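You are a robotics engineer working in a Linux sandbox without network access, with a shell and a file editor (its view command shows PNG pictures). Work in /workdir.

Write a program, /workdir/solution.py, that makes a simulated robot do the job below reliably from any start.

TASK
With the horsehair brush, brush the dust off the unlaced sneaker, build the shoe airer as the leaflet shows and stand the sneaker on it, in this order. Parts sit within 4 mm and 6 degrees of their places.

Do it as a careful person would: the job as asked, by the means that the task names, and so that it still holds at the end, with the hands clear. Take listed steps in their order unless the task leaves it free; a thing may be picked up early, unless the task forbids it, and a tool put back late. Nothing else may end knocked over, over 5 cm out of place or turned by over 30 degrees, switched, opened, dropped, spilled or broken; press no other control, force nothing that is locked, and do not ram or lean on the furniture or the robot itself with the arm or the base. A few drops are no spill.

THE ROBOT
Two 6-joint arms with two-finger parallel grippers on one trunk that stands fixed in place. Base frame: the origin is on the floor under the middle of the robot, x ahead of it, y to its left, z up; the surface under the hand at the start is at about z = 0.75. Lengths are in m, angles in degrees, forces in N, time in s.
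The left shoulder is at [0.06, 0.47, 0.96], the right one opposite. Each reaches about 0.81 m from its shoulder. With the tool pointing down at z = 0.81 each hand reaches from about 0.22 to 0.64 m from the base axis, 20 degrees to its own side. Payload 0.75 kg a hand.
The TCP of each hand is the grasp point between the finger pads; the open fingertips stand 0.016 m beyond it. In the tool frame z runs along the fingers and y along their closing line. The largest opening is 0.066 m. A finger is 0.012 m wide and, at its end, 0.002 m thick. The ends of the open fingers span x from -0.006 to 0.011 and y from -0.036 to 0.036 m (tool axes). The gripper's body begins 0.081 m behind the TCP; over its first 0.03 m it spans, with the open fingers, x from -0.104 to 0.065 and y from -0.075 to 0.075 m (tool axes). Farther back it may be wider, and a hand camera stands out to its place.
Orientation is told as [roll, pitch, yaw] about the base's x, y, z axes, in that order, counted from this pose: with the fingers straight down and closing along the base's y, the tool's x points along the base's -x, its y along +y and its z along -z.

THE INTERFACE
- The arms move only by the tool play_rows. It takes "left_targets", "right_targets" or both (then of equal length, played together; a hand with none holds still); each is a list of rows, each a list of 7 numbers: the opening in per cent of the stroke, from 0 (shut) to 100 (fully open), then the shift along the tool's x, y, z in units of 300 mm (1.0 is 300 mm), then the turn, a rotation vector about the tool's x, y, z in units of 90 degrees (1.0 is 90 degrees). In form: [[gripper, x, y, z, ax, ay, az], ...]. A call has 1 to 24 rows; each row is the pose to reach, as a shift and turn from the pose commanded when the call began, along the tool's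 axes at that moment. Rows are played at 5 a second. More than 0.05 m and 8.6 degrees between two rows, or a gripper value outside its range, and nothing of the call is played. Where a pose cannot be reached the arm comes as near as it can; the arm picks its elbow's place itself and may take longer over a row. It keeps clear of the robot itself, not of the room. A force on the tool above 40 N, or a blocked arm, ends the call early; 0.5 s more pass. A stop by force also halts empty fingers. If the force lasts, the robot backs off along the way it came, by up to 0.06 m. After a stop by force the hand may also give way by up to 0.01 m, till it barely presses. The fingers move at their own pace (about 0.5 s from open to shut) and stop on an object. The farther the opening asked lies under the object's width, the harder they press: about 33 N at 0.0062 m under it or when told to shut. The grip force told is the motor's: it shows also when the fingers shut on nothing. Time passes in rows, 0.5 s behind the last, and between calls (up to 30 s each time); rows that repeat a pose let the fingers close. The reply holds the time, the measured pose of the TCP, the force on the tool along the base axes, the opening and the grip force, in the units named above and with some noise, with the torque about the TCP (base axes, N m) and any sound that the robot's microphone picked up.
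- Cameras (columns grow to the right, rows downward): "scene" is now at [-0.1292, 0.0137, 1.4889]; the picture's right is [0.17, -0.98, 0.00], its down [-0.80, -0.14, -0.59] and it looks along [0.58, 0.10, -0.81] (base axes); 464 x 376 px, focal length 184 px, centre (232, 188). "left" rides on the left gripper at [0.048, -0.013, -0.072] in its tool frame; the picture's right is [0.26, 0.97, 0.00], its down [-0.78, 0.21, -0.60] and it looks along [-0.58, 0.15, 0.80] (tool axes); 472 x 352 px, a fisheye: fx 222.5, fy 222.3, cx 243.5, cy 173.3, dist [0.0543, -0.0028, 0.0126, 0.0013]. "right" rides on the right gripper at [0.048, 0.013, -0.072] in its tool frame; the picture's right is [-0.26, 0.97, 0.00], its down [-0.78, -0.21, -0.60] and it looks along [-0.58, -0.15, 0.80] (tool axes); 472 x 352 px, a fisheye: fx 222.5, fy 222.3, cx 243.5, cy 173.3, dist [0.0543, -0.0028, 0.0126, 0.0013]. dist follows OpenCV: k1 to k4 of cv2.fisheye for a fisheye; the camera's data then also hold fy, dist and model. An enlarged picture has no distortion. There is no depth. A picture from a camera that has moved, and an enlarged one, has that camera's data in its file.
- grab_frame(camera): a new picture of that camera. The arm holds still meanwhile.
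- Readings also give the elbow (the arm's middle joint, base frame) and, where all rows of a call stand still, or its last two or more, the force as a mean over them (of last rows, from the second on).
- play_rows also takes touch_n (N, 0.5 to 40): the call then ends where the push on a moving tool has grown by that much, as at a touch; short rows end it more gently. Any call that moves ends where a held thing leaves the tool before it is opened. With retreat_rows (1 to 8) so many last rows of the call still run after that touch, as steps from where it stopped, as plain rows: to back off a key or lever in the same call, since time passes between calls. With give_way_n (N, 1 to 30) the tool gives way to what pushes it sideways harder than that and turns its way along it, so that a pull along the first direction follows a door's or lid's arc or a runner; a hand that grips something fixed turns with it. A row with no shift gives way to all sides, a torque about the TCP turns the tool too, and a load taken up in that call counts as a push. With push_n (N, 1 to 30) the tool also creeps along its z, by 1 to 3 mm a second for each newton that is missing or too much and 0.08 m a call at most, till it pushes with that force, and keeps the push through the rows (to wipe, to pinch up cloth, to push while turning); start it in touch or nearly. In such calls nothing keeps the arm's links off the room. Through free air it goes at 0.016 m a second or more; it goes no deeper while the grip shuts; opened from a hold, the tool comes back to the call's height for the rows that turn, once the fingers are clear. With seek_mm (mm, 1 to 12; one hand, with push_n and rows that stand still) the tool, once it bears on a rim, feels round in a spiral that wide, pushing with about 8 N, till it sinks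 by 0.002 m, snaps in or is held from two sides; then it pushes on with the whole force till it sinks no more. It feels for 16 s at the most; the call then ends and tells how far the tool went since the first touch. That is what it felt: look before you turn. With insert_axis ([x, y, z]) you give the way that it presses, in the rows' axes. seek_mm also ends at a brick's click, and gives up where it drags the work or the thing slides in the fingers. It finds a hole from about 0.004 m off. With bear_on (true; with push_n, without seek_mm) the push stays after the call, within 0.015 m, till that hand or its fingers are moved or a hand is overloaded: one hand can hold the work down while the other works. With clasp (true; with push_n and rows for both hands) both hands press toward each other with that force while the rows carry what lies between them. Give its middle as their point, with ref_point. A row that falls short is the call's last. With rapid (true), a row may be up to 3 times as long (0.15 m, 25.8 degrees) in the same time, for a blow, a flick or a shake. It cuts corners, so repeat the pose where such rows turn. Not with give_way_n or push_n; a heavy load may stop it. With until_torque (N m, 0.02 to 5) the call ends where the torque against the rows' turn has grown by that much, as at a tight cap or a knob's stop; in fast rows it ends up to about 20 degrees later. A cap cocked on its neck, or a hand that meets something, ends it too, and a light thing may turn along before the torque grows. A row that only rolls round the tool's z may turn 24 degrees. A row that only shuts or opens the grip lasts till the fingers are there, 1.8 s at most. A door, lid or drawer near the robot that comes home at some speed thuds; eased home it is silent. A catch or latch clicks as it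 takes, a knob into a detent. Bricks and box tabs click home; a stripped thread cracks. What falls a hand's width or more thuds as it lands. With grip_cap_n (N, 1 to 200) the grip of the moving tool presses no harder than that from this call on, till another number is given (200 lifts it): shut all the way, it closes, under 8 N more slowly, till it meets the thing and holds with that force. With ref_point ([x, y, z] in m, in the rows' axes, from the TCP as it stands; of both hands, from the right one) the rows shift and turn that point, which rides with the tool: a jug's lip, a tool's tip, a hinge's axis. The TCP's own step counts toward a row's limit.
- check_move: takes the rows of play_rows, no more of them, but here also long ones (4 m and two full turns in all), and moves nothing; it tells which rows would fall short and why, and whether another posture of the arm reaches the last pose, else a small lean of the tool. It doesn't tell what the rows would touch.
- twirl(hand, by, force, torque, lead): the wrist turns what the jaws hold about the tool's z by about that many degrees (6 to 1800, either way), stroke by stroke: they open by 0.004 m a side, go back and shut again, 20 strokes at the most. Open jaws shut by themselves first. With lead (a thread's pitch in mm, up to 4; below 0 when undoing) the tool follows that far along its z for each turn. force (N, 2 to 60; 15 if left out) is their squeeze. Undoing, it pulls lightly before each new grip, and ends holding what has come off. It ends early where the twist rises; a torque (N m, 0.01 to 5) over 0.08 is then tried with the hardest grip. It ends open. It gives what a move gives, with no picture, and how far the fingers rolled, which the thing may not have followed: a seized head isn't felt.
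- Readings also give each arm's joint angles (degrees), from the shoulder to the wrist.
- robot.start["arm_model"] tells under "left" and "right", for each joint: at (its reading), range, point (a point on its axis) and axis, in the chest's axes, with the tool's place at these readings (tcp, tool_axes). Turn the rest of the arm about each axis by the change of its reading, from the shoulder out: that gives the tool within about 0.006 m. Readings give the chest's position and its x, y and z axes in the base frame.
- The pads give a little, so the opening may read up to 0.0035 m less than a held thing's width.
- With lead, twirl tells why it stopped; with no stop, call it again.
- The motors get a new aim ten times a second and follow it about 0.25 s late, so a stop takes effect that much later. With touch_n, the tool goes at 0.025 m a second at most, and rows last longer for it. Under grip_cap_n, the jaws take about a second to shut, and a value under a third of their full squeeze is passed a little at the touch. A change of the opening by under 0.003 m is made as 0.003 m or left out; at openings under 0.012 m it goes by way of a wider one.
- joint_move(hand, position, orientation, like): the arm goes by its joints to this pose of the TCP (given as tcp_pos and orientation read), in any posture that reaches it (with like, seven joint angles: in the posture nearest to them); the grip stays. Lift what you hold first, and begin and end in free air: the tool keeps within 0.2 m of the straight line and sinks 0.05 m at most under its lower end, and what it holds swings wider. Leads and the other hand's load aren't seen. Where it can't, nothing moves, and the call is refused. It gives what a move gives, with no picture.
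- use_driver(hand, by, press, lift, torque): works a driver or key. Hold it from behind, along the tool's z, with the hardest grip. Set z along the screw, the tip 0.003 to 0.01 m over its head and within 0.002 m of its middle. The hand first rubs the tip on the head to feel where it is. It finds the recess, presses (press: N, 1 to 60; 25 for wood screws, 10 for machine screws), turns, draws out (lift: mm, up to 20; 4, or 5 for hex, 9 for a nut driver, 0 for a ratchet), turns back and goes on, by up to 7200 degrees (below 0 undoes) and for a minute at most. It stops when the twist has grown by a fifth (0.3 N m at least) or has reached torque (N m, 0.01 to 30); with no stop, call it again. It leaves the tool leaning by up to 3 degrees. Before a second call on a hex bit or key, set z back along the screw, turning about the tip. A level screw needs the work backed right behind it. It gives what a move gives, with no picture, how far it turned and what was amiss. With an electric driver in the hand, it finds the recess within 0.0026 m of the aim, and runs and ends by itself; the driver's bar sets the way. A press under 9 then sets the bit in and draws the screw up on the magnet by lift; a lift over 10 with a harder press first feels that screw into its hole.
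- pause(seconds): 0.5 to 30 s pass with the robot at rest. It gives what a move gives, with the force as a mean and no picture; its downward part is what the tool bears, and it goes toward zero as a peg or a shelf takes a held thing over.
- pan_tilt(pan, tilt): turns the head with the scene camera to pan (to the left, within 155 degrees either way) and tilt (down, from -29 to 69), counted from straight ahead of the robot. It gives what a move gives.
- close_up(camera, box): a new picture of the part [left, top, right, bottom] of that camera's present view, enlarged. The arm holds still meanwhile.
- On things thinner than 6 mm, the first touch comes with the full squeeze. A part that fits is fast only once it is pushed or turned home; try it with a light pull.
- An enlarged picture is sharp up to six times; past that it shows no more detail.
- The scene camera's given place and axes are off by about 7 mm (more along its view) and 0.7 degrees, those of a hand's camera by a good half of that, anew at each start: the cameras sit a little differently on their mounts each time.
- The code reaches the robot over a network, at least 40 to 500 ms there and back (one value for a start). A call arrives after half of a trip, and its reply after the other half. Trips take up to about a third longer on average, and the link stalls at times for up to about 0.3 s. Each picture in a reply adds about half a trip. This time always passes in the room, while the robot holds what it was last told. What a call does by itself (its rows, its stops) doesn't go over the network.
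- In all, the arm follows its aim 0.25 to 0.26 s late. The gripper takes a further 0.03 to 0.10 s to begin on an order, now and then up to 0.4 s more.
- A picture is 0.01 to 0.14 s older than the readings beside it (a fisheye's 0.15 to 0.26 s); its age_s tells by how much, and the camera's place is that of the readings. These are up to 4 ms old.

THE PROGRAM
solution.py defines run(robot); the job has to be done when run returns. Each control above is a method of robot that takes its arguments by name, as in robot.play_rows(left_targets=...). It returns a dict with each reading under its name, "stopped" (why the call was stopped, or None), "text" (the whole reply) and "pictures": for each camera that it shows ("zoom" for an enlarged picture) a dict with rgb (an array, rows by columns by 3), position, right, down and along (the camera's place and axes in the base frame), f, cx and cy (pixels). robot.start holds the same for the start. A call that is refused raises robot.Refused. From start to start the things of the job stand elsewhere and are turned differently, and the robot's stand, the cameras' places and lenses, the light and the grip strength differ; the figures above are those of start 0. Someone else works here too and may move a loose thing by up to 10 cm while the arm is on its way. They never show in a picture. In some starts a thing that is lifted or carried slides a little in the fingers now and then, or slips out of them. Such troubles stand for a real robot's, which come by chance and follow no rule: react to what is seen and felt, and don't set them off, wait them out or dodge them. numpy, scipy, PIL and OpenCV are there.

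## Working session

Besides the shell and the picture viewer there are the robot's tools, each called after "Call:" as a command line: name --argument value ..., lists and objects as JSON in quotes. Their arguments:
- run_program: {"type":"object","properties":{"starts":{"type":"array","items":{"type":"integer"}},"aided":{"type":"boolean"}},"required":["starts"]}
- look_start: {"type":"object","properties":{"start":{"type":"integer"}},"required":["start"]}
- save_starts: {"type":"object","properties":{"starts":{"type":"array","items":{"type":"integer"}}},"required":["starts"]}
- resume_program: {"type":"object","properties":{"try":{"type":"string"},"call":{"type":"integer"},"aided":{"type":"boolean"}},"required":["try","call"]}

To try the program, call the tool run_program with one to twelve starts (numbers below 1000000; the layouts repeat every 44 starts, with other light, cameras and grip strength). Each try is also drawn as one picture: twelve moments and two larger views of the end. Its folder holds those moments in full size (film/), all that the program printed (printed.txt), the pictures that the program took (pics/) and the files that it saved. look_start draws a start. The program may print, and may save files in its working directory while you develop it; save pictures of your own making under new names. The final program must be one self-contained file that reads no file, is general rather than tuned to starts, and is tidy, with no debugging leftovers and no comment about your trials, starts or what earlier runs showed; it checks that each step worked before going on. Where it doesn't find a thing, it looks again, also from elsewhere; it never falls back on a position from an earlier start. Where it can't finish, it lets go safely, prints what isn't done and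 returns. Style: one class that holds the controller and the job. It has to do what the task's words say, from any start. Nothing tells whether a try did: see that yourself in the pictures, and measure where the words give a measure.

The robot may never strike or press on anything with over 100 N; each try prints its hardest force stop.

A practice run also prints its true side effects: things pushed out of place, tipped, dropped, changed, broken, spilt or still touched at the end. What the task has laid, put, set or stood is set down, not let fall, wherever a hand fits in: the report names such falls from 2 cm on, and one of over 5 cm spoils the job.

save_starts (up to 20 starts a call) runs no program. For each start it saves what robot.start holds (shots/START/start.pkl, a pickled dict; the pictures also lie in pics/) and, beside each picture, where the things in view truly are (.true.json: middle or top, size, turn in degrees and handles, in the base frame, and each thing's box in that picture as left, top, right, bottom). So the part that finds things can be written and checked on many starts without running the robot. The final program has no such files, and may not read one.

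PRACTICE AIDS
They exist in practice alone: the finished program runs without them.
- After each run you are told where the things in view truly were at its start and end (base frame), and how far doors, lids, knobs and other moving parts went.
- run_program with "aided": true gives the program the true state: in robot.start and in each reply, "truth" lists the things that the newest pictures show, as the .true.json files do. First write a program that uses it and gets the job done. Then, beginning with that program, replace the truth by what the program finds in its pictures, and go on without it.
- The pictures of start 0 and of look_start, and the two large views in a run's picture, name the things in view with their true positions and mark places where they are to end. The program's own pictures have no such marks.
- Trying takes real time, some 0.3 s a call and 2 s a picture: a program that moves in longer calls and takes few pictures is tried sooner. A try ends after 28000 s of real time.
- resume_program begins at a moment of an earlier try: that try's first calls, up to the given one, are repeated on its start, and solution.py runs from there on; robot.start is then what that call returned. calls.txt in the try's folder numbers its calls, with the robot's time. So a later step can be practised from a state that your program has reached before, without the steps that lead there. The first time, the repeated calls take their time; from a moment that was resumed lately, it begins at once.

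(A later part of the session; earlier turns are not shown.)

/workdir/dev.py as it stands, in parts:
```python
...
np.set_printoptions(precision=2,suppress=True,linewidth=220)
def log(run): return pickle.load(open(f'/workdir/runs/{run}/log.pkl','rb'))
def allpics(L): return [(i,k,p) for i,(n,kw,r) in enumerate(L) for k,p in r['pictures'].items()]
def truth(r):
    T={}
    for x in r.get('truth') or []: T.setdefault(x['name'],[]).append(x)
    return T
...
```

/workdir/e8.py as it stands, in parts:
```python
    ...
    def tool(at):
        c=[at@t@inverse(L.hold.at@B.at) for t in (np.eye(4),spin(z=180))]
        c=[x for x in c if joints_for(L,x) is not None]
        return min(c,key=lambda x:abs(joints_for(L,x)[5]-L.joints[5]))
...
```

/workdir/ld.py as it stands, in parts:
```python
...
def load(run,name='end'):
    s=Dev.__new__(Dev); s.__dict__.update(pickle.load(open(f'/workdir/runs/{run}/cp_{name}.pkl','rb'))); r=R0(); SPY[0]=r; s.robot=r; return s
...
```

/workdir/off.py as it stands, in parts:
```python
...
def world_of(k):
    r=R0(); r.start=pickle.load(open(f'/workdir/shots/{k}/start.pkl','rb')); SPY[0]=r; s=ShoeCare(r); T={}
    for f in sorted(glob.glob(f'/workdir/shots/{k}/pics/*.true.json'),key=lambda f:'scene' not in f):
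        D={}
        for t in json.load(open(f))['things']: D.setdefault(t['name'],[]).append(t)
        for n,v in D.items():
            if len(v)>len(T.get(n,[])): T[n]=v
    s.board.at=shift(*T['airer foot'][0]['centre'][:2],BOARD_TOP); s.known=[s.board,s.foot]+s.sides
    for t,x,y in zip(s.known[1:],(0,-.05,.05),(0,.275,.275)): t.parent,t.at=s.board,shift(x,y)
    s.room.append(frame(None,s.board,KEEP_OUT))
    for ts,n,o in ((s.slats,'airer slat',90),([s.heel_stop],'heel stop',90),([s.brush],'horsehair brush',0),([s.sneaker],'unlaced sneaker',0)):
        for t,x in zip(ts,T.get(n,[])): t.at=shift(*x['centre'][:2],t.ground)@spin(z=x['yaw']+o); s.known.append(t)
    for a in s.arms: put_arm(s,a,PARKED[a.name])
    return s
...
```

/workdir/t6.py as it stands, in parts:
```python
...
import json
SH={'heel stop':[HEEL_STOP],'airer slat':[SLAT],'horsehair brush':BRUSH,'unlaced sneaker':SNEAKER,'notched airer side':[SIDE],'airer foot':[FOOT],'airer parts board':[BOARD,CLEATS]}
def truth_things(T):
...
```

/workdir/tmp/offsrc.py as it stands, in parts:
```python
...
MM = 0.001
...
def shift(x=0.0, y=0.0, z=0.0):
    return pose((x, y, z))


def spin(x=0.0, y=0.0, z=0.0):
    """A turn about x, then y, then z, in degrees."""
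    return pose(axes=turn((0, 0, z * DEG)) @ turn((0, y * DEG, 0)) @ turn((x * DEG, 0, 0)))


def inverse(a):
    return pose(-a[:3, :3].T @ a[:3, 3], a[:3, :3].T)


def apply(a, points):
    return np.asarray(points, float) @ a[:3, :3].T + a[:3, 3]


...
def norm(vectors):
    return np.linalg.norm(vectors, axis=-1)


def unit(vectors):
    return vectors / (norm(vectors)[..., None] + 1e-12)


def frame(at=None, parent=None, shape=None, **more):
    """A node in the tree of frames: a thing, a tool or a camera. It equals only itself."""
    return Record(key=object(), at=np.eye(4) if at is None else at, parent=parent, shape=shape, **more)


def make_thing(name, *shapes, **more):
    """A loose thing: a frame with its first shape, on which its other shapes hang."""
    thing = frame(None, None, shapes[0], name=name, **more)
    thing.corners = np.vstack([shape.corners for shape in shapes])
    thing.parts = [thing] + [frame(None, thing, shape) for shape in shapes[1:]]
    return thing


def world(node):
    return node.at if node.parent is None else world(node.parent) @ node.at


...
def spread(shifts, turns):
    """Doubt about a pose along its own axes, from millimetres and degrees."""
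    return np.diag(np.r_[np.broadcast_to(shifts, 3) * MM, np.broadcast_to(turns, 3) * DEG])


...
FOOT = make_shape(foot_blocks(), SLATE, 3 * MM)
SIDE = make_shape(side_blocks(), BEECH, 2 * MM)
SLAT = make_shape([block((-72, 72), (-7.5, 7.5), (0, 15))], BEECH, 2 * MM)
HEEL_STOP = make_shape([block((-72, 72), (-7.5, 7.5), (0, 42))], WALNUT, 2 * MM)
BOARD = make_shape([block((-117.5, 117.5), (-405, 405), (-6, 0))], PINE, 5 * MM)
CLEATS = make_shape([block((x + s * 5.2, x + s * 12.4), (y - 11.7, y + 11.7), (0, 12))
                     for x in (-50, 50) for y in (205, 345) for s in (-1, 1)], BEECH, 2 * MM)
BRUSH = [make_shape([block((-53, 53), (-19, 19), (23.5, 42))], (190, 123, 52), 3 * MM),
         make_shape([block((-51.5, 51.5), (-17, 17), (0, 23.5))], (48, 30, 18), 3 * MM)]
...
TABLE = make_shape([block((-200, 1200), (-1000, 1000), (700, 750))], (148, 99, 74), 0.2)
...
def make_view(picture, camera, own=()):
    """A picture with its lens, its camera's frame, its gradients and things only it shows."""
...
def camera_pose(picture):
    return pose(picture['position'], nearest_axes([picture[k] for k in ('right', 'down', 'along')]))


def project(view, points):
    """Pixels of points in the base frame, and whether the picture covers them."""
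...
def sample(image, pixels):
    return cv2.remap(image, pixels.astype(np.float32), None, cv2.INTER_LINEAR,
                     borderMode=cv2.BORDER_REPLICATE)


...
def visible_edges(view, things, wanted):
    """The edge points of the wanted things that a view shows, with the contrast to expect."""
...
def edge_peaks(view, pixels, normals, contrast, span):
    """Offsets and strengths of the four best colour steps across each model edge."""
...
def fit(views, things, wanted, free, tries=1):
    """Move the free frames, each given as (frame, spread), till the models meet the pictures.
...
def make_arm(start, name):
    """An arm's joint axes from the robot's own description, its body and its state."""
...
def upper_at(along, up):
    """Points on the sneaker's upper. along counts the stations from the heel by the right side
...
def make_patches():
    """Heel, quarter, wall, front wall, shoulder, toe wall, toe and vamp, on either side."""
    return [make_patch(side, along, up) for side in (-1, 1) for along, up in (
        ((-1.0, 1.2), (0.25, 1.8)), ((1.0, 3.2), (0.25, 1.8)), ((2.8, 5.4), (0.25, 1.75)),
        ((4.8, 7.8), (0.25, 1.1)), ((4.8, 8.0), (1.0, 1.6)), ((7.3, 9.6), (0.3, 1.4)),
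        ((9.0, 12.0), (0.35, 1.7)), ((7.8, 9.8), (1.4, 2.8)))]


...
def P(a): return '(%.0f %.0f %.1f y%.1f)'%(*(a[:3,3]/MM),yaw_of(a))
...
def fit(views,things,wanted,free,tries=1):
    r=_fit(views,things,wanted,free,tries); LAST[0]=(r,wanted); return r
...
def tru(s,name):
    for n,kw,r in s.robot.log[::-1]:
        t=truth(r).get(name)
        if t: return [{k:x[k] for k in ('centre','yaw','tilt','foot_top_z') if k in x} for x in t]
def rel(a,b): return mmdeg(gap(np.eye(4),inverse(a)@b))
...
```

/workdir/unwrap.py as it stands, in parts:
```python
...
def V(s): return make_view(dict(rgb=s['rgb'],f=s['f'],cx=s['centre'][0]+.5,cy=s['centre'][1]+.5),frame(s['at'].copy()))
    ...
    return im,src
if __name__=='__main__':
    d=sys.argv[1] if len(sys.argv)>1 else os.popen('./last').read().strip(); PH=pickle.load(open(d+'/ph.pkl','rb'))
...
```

View /workdir/tmp/a.png

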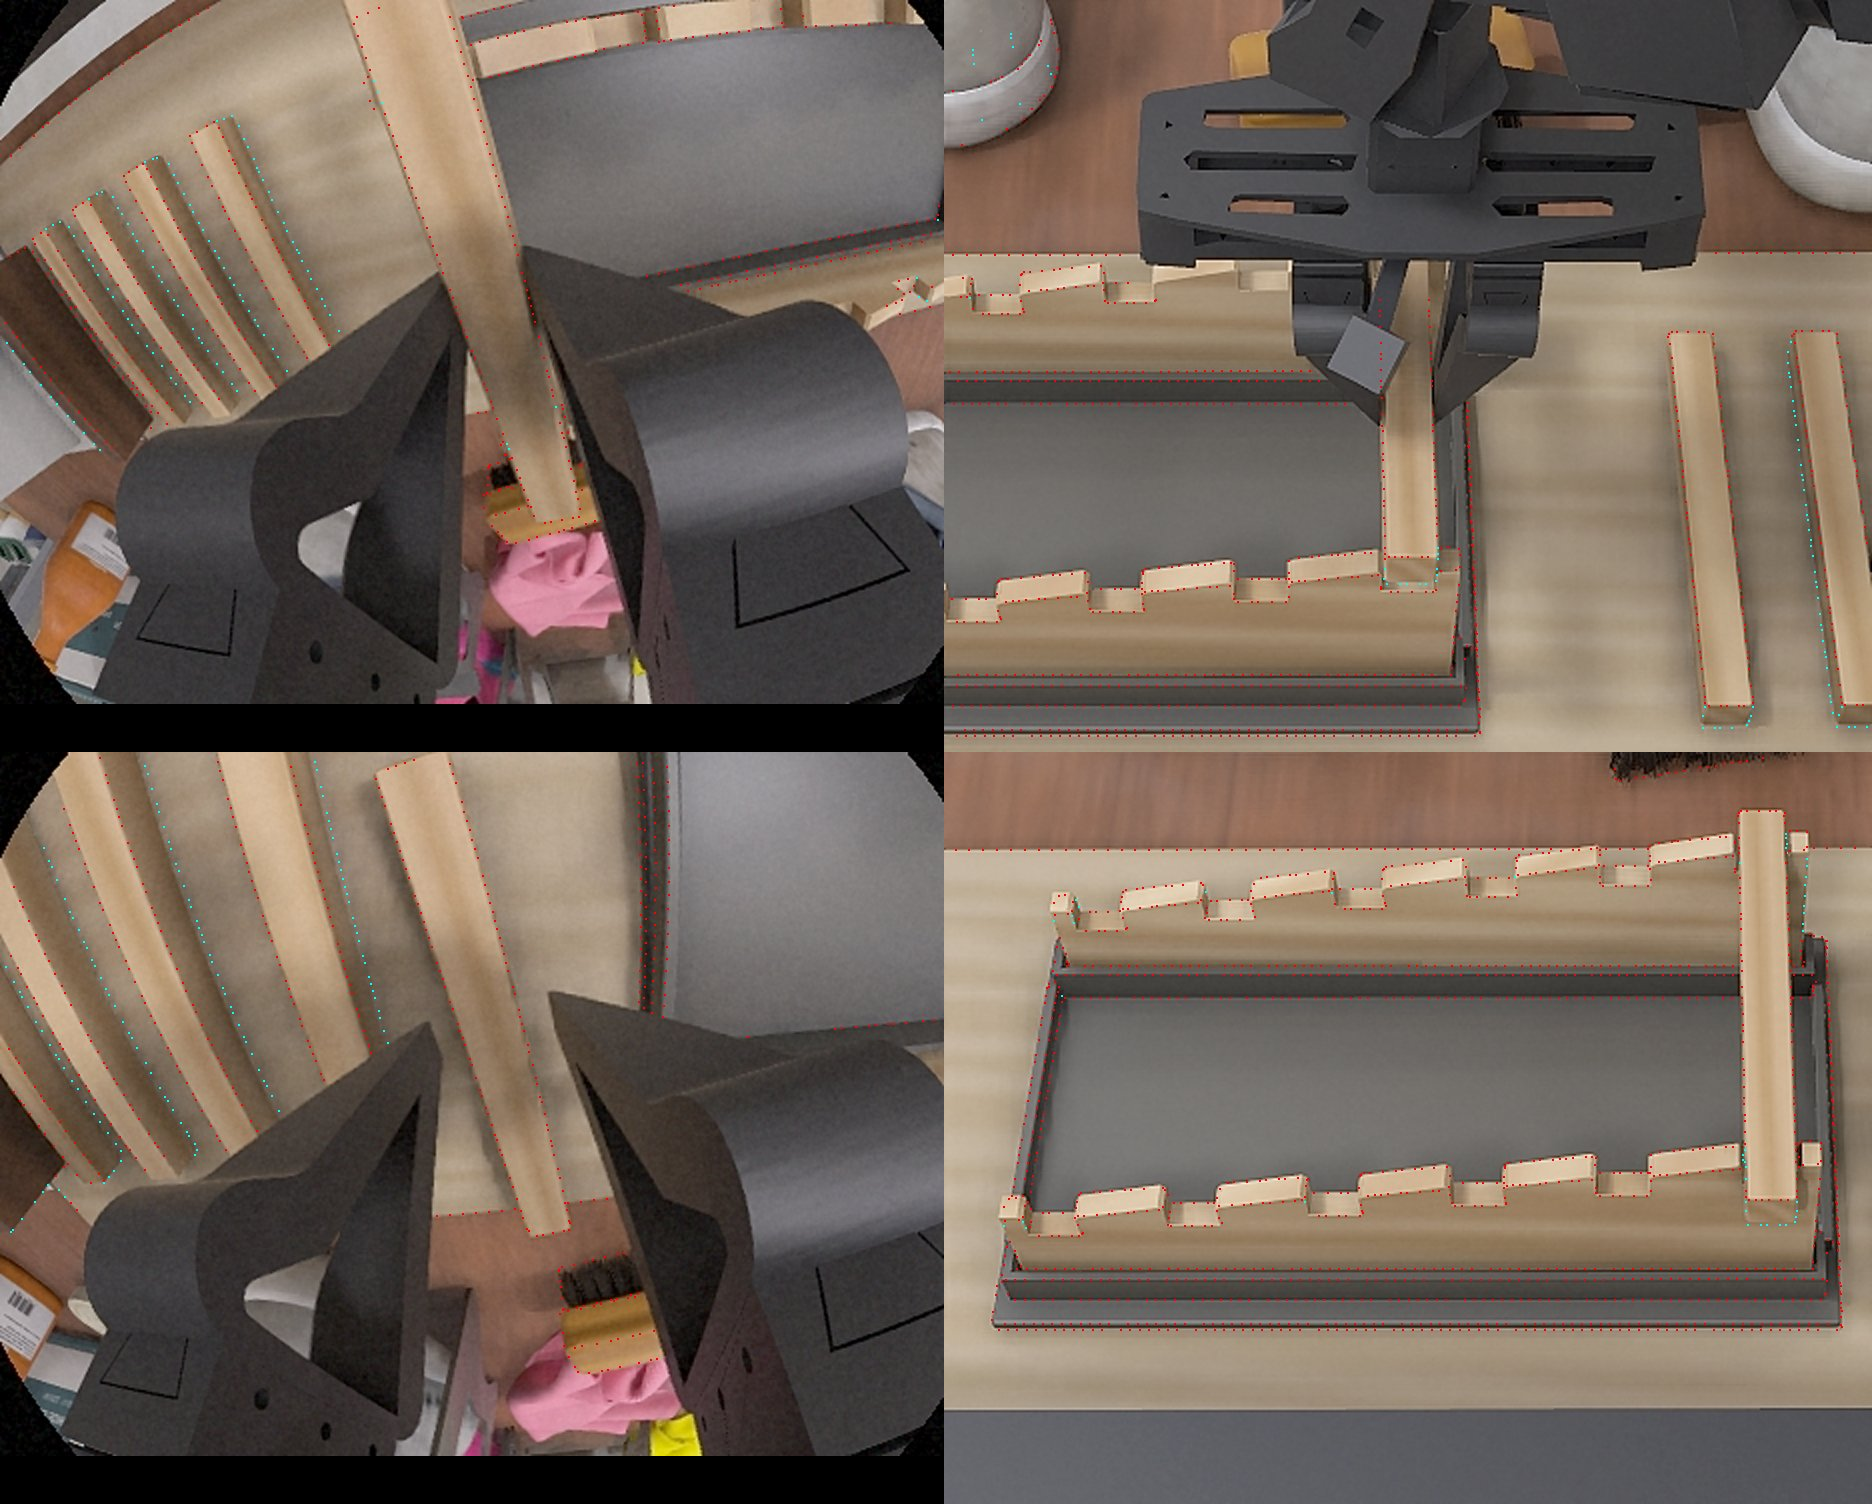

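```bash
cd /workdir && cat > tmp/q.py <<'EOF'
from dev import *
L=log('015_start4')
for i,(n,kw,r) in enumerate(L):
    if i>=121 and r.get('pictures'):
        T=truth(r); print(i,n,kw.get('camera'),[ (np.round(np.array(x['centre'])/MM-(315,85,0)).tolist(),x['yaw'],x['tilt']) for x in T.get('airer slat',[]) if x['centre'][2]>.77 or x['centre'][1]>-.14],[x['centre'] for x in T.get('airer foot',[])], np.array(r.get('right_tcp_pos',0))*1000)
    elif i>=121: print(i,n,np.array(r.get('right_tcp_pos',0))*1000,r['right_gripper_width'],r['right_force'])
EOF
./py tmp/q.py | cut -c1-230
```

```text
121 close_up scene [([0.0, -213.0, 763.0], -90.0, 0), ([44.0, -174.0, 763.0], -83.0, 0)] [] 0
122 play_rows [341.  -86.2 832.9] 0.0267 [0.7, 1.6, 2.4]
123 grab_frame right [([0.0, -213.0, 763.0], -90.0, 0), ([44.0, -174.0, 763.0], -83.0, 0)] [[0.315, 0.085, 0.765]] 0
124 play_rows [351.3 -91.7 788.9] 0.0267 [-4.0, -5.0, 2.0]
125 grab_frame right [([0.0, -213.0, 763.0], -90.0, 0), ([44.0, -174.0, 763.0], -83.0, 0)] [[0.315, 0.085, 0.765]] 0
126 play_rows [353.9 -93.  770.5] 0.0267 [0.8, 0.2, 5.4]
127 play_rows [354.4 -94.5 770.5] 0.0139 [1.0, 0.7, 10.7]
128 play_rows [352.9 -94.7 796.5] 0.0139 [1.1, 1.1, -5.5]
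129 play_rows [311.1 -26.2 882.4] 0.0139 [-4.0, -8.3, -0.9]
130 grab_frame right [([0.0, -213.0, 763.0], -90.0, 0), ([-1.0, -109.0, 877.0], -89.0, 3)] [[0.315, 0.085, 0.765]] 0
131 close_up scene [([0.0, -213.0, 763.0], -90.0, 0), ([-1.0, -109.0, 877.0], -89.0, 3)] [[0.315, 0.085, 0.765]] 0
132 play_rows [309.8 -27.5 863.7] 0.0139 [0.9, 0.8, 2.0]
133 grab_frame right [([0.0, -213.0, 763.0], -90.0, 0), ([-2.0, -110.0, 858.0], -90.0, 3)] [[0.315, 0.085, 0.765]] 0
134 close_up scene [([0.0, -213.0, 763.0], -90.0, 0), ([-2.0, -111.0, 857.0], -90.0, 3)] [[0.315, 0.085, 0.765]] 0
135 play_rows [309.4 -28.  840.7] 0.0139 [0.4, 0.2, 3.1]
136 grab_frame right [([0.0, -213.0, 763.0], -90.0, 0), ([-2.0, -111.0, 835.0], -90.0, 3)] [[0.315, 0.085, 0.765]] 0
137 close_up scene [([0.0, -213.0, 763.0], -90.0, 0), ([-2.0, -111.0, 835.0], -90.0, 3)] [[0.315, 0.085, 0.765]] 0
138 play_rows [309.3 -28.5 839.3] 0.027 [0.5, 0.6, 3.0]
139 play_rows [309.3 -28.1 882.1] 0.027 [2.0, 2.0, -4.4]
140 play_rows [ 329.8 -553.2 1119.8] 0.027 [-5.3, 1.5, -4.4]
141 close_up scene [([0.0, -213.0, 763.0], -90.0, 0), ([-3.0, -111.0, 833.0], -90.0, 0)] [] 0
142 close_up scene [([0.0, -213.0, 763.0], -90.0, 0), ([-3.0, -111.0, 833.0], -90.0, 0)] [] 0
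143 play_rows [ 320.4 -125.2  824.2] 0.027 [0.4, 1.6, 3.0]
144 grab_frame right [([0.0, -213.0, 763.0], -90.0, 0), ([-3.0, -111.0, 833.0], -90.0, 0)] [[0.315, 0.085, 0.765]] 0
145 play_rows [ 320.2 -129.7  793. ] 0.027 [0.1, 0.5, 3.0]
146 grab_frame right [([0.0, -213.0, 763.0], -90.0, 0), ([-3.0, -111.0, 833.0], -90.0, 0)] [[0.315, 0.085, 0.765]] 0
147 play_rows [ 322.3 -131.4  770.6] 0.027 [0.0, 0.6, 7.0]
148 play_rows [ 323.1 -132.2  770.6] 0.0139 [0.4, 0.3, 11.4]
149 play_rows [ 322.6 -130.5  798.8] 0.0139 [0.5, 0.4, -6.3]
150 play_rows [325.1  17.4 876.8] 0.0139 [-0.1, 0.8, 2.7]
151 grab_frame right [([0.0, -66.0, 871.0], -90.0, 3), ([-3.0, -111.0, 833.0], -90.0, 0)] [[0.315, 0.085, 0.765]] 0
152 close_up scene [([0.0, -66.0, 871.0], -90.0, 3), ([-3.0, -111.0, 833.0], -90.0, 0)] [[0.315, 0.085, 0.765]] 0
153 play_rows [322.7  14.1 855.2] 0.0139 [-2.2, -2.8, 1.7]
154 grab_frame right [([-3.0, -70.0, 848.0], -90.0, 3), ([-3.0, -111.0, 833.0], -90.0, 0)] [[0.315, 0.085, 0.765]] 0
155 close_up scene [([-3.0, -70.0, 848.0], -90.0, 3), ([-3.0, -111.0, 833.0], -90.0, 0)] [[0.315, 0.085, 0.765]] 0
156 play_rows [321.7  16.8 835.7] 0.0139 [0.0, 0.6, -0.4]
157 grab_frame right [([-3.0, -66.0, 831.0], -90.0, 3), ([-3.0, -111.0, 833.0], -90.0, 0)] [[0.315, 0.085, 0.765]] 0
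158 close_up scene [([-3.0, -66.0, 831.0], -90.0, 3), ([-3.0, -111.0, 833.0], -90.0, 0)] [[0.315, 0.085, 0.765]] 0
159 play_rows [322.   16.8 835.9] 0.027 [-0.7, -2.3, -0.2]
160 play_rows [320.7  15.6 882.9] 0.027 [1.7, 3.3, -4.4]
161 play_rows [ 334.6 -555.1 1131.3] 0.027 [-4.3, 0.4, -4.3]
162 close_up scene [([-4.0, -66.0, 827.0], -90.0, 0), ([-3.0, -111.0, 833.0], -90.0, 0)] [] 0
```

```bash
cd /workdir && cat > dims.py <<'EOF'
# residuals (mm, outward) per model edge, from logged views with things at their true places
from off import *
import collections
def true_things(r,T0):
    out=[]
    T=dict(T0); T.update({k:v for k,v in truth(r).items()})
    for n,shapes,o in (('airer slat',[SLAT],90),('heel stop',[HEEL_STOP],90),('horsehair brush',BRUSH,0),('airer foot',[FOOT],90),('notched airer side',[SIDE],90),('airer parts board',[BOARD,CLEATS],90)):
        for x in T.get(n,[]):
            t=make_thing(n,*shapes); t.at=shift(*x['centre'][:2],x['foot_top_z'][0]+(.006 if 'board' in n else 0))@spin(z=x['yaw']+o); t.tilt=x['tilt']; out.append(t)
    return out
def residuals(view,things,t,acc):
    e=visible_edges(view,things,t.parts)
    if not len(e.points): return
    px=project(view,e.points)[0]; n=project(view,e.points+e.aside)[0]-px; tt=unit(project(view,e.points+1e-4*e.tangents)[0]-px); n-=tt*(n*tt).sum(1)[:,None]; sc=norm(e.aside)/norm(n); n=unit(n)
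    pl,st,sg=edge_peaks(view,px,n,e.contrast,10); ok=(st[:,0]>.4)&sg
    inv=inverse(world(t)); loc=apply(inv,e.points); d=unit(e.aside)@inv[:3,:3].T; tl=e.tangents@inv[:3,:3].T
    for k in np.flatnonzero(ok): acc[t.name].append((*loc[k]/MM,*d[k],np.abs(tl[k]).argmax(),pl[k,0]*sc[k]/MM,sc[k]/MM))
if __name__=='__main__':
  acc=collections.defaultdict(list)
  for run in sys.argv[1:]:
    LG=pickle.load(open(f'/workdir/runs/{run}/log.pkl','rb')); cp=pickle.load(open(f'/workdir/runs/{run}/cp_end.pkl','rb')) if 0 else None
    arms={n:make_arm(LG[0][2],n) for n in ('left','right')}; T0={}; w={'left':.066,'right':.066}
    for i,(n,kw,r) in enumerate(LG):
        for a in w: w[a]=r.get(a+'_gripper_width',w[a])
        for k,v in truth(r).items():
            if k in('airer foot','airer parts board'): T0[k]=v
        if n!='grab_frame' or kw['camera']=='scene' or i<17: continue
        a=arms[kw['camera']]; pic=r['pictures'][a.name]; a.tool.at=camera_pose(pic)@inverse(a.mount)
        for f,sd in zip(a.fingers,(1,-1)): f.at=shift(y=sd*w[a.name]/2)
        ts=true_things(r,T0)
        if any(t.tilt or t.at[2,3]>.83 for t in ts): continue
        v=make_view(pic,a.camera); parts=[p for t in ts for p in t.parts]; things=[frame(shape=TABLE)]+parts+a.body[:5]
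        fit([v],things,parts,[(a.tool,spread(6,3))],96); res=fit([v],things,parts,[(a.tool,spread(2,1))],8)
        print(run,i,int(res.met.sum()),int(res.count.sum()))
        if res.met.sum()>.8*res.count.sum():
            for t in ts: residuals(v,things,t,acc)
  pickle.dump(dict(acc),open('/workdir/tmp/acc.pkl','wb'))
EOF
./py dims.py 015_start4 022_start3 | tr '\n' ';'; cat > tmp/q.py <<'EOF'
import pickle,numpy as np
np.set_printoptions(precision=2,suppress=True)
acc=pickle.load(open('/workdir/tmp/acc.pkl','rb'))
for name,zs in (('airer slat',[0,15]),('heel stop',[0,42]),('horsehair brush',[0,23.5,42]),('notched airer side',None)):
    A=np.array(acc.get(name,[])); 
    if not len(A): continue
    p,d,ax,res,sc=A[:,:3],A[:,3:6],A[:,6],A[:,7],A[:,8]
    for z in zs or [None]:
        m=(np.abs(p[:,2]-z)<.2) if zs else p[:,2]>20
        for a in (0,1):
            k=m&(ax==a)
            if k.sum()<10: continue
            X=np.c_[d[k,1-a]*np.sign(p[k,1-a]),d[k,2]]; w=1/sc[k]; y=res[k]; ww=w.copy()
            for _ in range(8):
                c=np.linalg.lstsq(X*ww[:,None],y*ww,rcond=None)[0]; ww=w/np.sqrt(1+((y-X@c)*w/.7)**2)**2
            print(name,'z',z,'along','xy'[a],k.sum(),'out,up',c,'px %.2f'%np.median(sc[k]))
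EOF
./py tmp/q.py
```

```text
015_start4 24 408 461;015_start4 26 390 454;015_start4 34 239 287;015_start4 52 239 284;015_start4 61 236 286;015_start4 70 249 295;015_start4 73 324 375;015_start4 83 464 537;015_start4 85 402 484;015_start4 93 328 399;015_start4 102 330 401;015_start4 111 326 394;015_start4 114 271 346;015_start4 123 537 580;015_start4 125 381 462;015_start4 144 363 445;015_start4 146 345 416;022_start3 24 694 798;022_start3 26 754 858;022_start3 29 386 415;022_start3 33 710 792;022_start3 35 795 863;022_start3 38 380 409;022_start3 44 351 405;022_start3 46 305 361;airer slat z 15 along x 1880 out,up [-0.42 -0.14] px 0.74
airer slat z 15 along y 96 out,up [-0.21 -0.26] px 0.79
heel stop z 0 along x 64 out,up [-2.75 -0.73] px 0.91
heel stop z 42 along x 39 out,up [-14.42  -0.24] px 0.84
horsehair brush z 0 along x 79 out,up [0.83 2.74] px 1.39
horsehair brush z 0 along y 28 out,up [0.14 3.61] px 1.49
horsehair brush z 23.5 along x 158 out,up [0.74 0.1 ] px 1.32
horsehair brush z 23.5 along y 31 out,up [ 0.2  -0.45] px 1.45
horsehair brush z 42 along x 271 out,up [ 0.48 -0.51] px 1.14
horsehair brush z 42 along y 105 out,up [ 0.14 -0.28] px 1.09
notched airer side z None along x 267 out,up [ 0.12 -0.58] px 0.67
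notched airer side z None along y 1217 out,up [0.02 0.14] px 0.60
```

```bash
cd /workdir && cat > tmp/q.py <<'EOF'
from unwrap import *
ps=[p for p in make_patches() if p.side==-1]
def hue(p,pts):
    v=V(p); px=project(v,pts)[0]; c=sample(cv2.GaussianBlur(v.rgb,(0,0),1.5),px[None])[0]; return np.log(c[:,2]/c[:,0])
sole=upper_at(np.linspace(0,23,47),0)-(0,0,.012)
for run,tags in (('024_start3',[['%d r%d'%(k,r) for r in range(4)] for k in range(8)]),('022_start3',[['%d before'%k,'%d after'%k] for k in range(8)])):
  PH=pickle.load(open(f'/workdir/runs/{run}/ph.pkl','rb')); D={p['tag']:p for p in PH}
  for k,tg in enumerate(tags):
    out=[]
    for a,b in zip(tg,tg[1:]):
        d=hue(D[b],ps[k].spots)-hue(D[a],ps[k].spots); g=np.log(D[b]['rgb'].mean((0,1))/D[a]['rgb'].mean((0,1)))
        out.append('%5.1f %5.1f (img %4.1f)'%(1000*d.mean(),1000*np.median(d),1000*(g[2]-g[0])))
    print(k,' | '.join(out),'  own-all %.1f'%(1000*np.median(hue(D['%d all after'%k],ps[k].spots)-hue(D['%d all before'%k],ps[k].spots))) if run[2]=='4' else '')
EOF
./py tmp/q.py
```

```text
0  28.6  22.1 (img  0.4) |   6.1   2.1 (img  0.3) |   0.1  -0.0 (img -0.3)   own-all 28.4
1  22.8  26.3 (img  9.1) |   0.1   0.2 (img  1.0) |   0.1  -0.1 (img  1.0)   own-all 32.6
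2  20.4  20.6 (img  4.1) |  20.0  21.2 (img  4.3) |  -0.2  -0.3 (img  0.8)   own-all 42.5
3  22.0   6.4 (img  3.3) |  -1.1  -0.8 (img  0.9) |   1.4   1.0 (img -0.2)   own-all 51.0
4  20.8  10.8 (img -1.4) |   0.7  -1.6 (img -1.0) |   0.1  -0.3 (img -2.9)   own-all 44.5
5  -0.4   0.5 (img  2.1) |   8.8   8.7 (img  1.6) |  15.3  16.9 (img  0.8)   own-all 32.7
6   3.3   3.2 (img  1.1) |   7.0   5.5 (img -1.3) |  14.3  14.0 (img -0.5)   own-all 24.2
7  16.7  19.9 (img  1.9) |  20.1  20.7 (img  1.8) |   0.5   0.6 (img  0.2)   own-all 48.7
0  16.6  13.8 (img -3.4) 
1  27.5  32.8 (img -4.6) 
2  18.0  20.0 (img -4.2) 
3   9.7   6.6 (img -5.3) 
4  28.4  23.9 (img -6.9) 
5   6.7   5.7 (img -6.1) 
6   0.8   1.8 (img -1.7) 
7   0.4   0.3 (img -5.9) 
```

```bash
cd /workdir && cat > tmp/q.py <<'EOF'
from off import *
LG=pickle.load(open('/workdir/runs/022_start3/log.pkl','rb'))
pic=[r['pictures']['scene'] for n,kw,r in LG if n=='grab_frame' and kw['camera']=='scene'][0]
v=make_view(pic,frame(camera_pose(pic)))
xs,ys=np.arange(.55,-.15,-.001),np.arange(.7,-.7,-.001)
G=np.stack([*np.meshgrid(xs+.315,ys-.015,indexing='ij'),np.full((len(xs),len(ys)),.75)],-1)
im=(255*(sample(v.rgb,project(v,G)[0])[...,::-1]/255)**.7).astype(np.uint8).copy()
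for x in np.arange(-.1,.55,.1): cv2.line(im,(0,int((.55-x)*1000)),(12,int((.55-x)*1000)),(0,255,0)); cv2.putText(im,'%.1f'%x,(14,int((.55-x)*1000)+4),0,.45,(0,255,0))
for y in np.arange(-.6,.65,.1): cv2.putText(im,'|%.1f'%y,(int((.7-y)*1000)-2,695),0,.45,(0,255,0))
cv2.imwrite('/workdir/tmp/a.png',im)
for k in range(20):
    s=world_of(k); f=world(s.foot); print(k,P(f),'B',P(inverse(f)@world(s.brush)),'K',P(inverse(f)@world(s.sneaker)))
EOF
./py tmp/q.py
```

```text
0 (315 85 756.0 y0.0) B (193 -97 -6.0 y-95.0) K (197 151 -6.0 y-89.0)
1 (315 85 756.0 y0.0) B (164 -124 -6.0 y-91.0) K (257 133 -6.0 y118.0)
2 (365 85 756.0 y0.0) B (178 -87 -6.0 y-105.0) K (193 154 -6.0 y-89.0)
3 (315 -15 756.0 y0.0) B (175 -92 -6.0 y-72.0) K (209 133 -6.0 y-86.0)
4 (315 85 756.0 y0.0) B (181 -108 -6.0 y-79.0) K (256 133 -6.0 y58.0)
5 (315 -15 756.0 y0.0) B (187 -120 -6.0 y-80.0) K (229 138 -6.0 y99.0)
6 (315 35 756.0 y0.0) B (166 -129 -6.0 y-87.0) K (240 104 -6.0 y-74.0)
7 (365 -15 756.0 y0.0) B (186 -97 -6.0 y-97.0) K (231 230 -6.0 y82.0)
8 (315 35 756.0 y0.0) B (181 -104 -6.0 y-103.0) K (264 80 -6.0 y0.0)
9 (315 35 756.0 y0.0) B (195 -131 -6.0 y-81.0) K (223 102 -6.0 y101.0)
10 (315 35 756.0 y0.0) B (161 -119 -6.0 y-94.0) K (242 172 -6.0 y111.0)
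11 (315 185 756.0 y0.0) B (170 -130 -6.0 y-88.0) K (196 88 -6.0 y-89.0)
12 (315 185 756.0 y0.0) B (190 -65 -6.0 y-106.0) K (218 160 -6.0 y97.0)
13 (315 85 756.0 y0.0) B (193 -114 -6.0 y-104.0) K (257 99 -6.0 y-94.0)
14 (365 85 756.0 y0.0) B (167 -109 -6.0 y-97.0) K (234 109 -6.0 y-103.0)
15 (315 85 756.0 y0.0) B (195 -113 -6.0 y-91.0) K (260 153 -6.0 y-96.0)
16 (365 85 756.0 y0.0) B (194 -72 -6.0 y-81.0) K (210 138 -6.0 y-89.0)
17 (415 85 756.0 y0.0) B (172 -102 -6.0 y-86.0) K (236 185 -6.0 y89.0)
18 (315 85 756.0 y0.0) B (180 -131 -6.0 y84.0) K (236 212 -6.0 y-77.0)
19 (415 35 756.0 y0.0) B (187 -118 -6.0 y86.0) K (213 148 -6.0 y-85.0)
```

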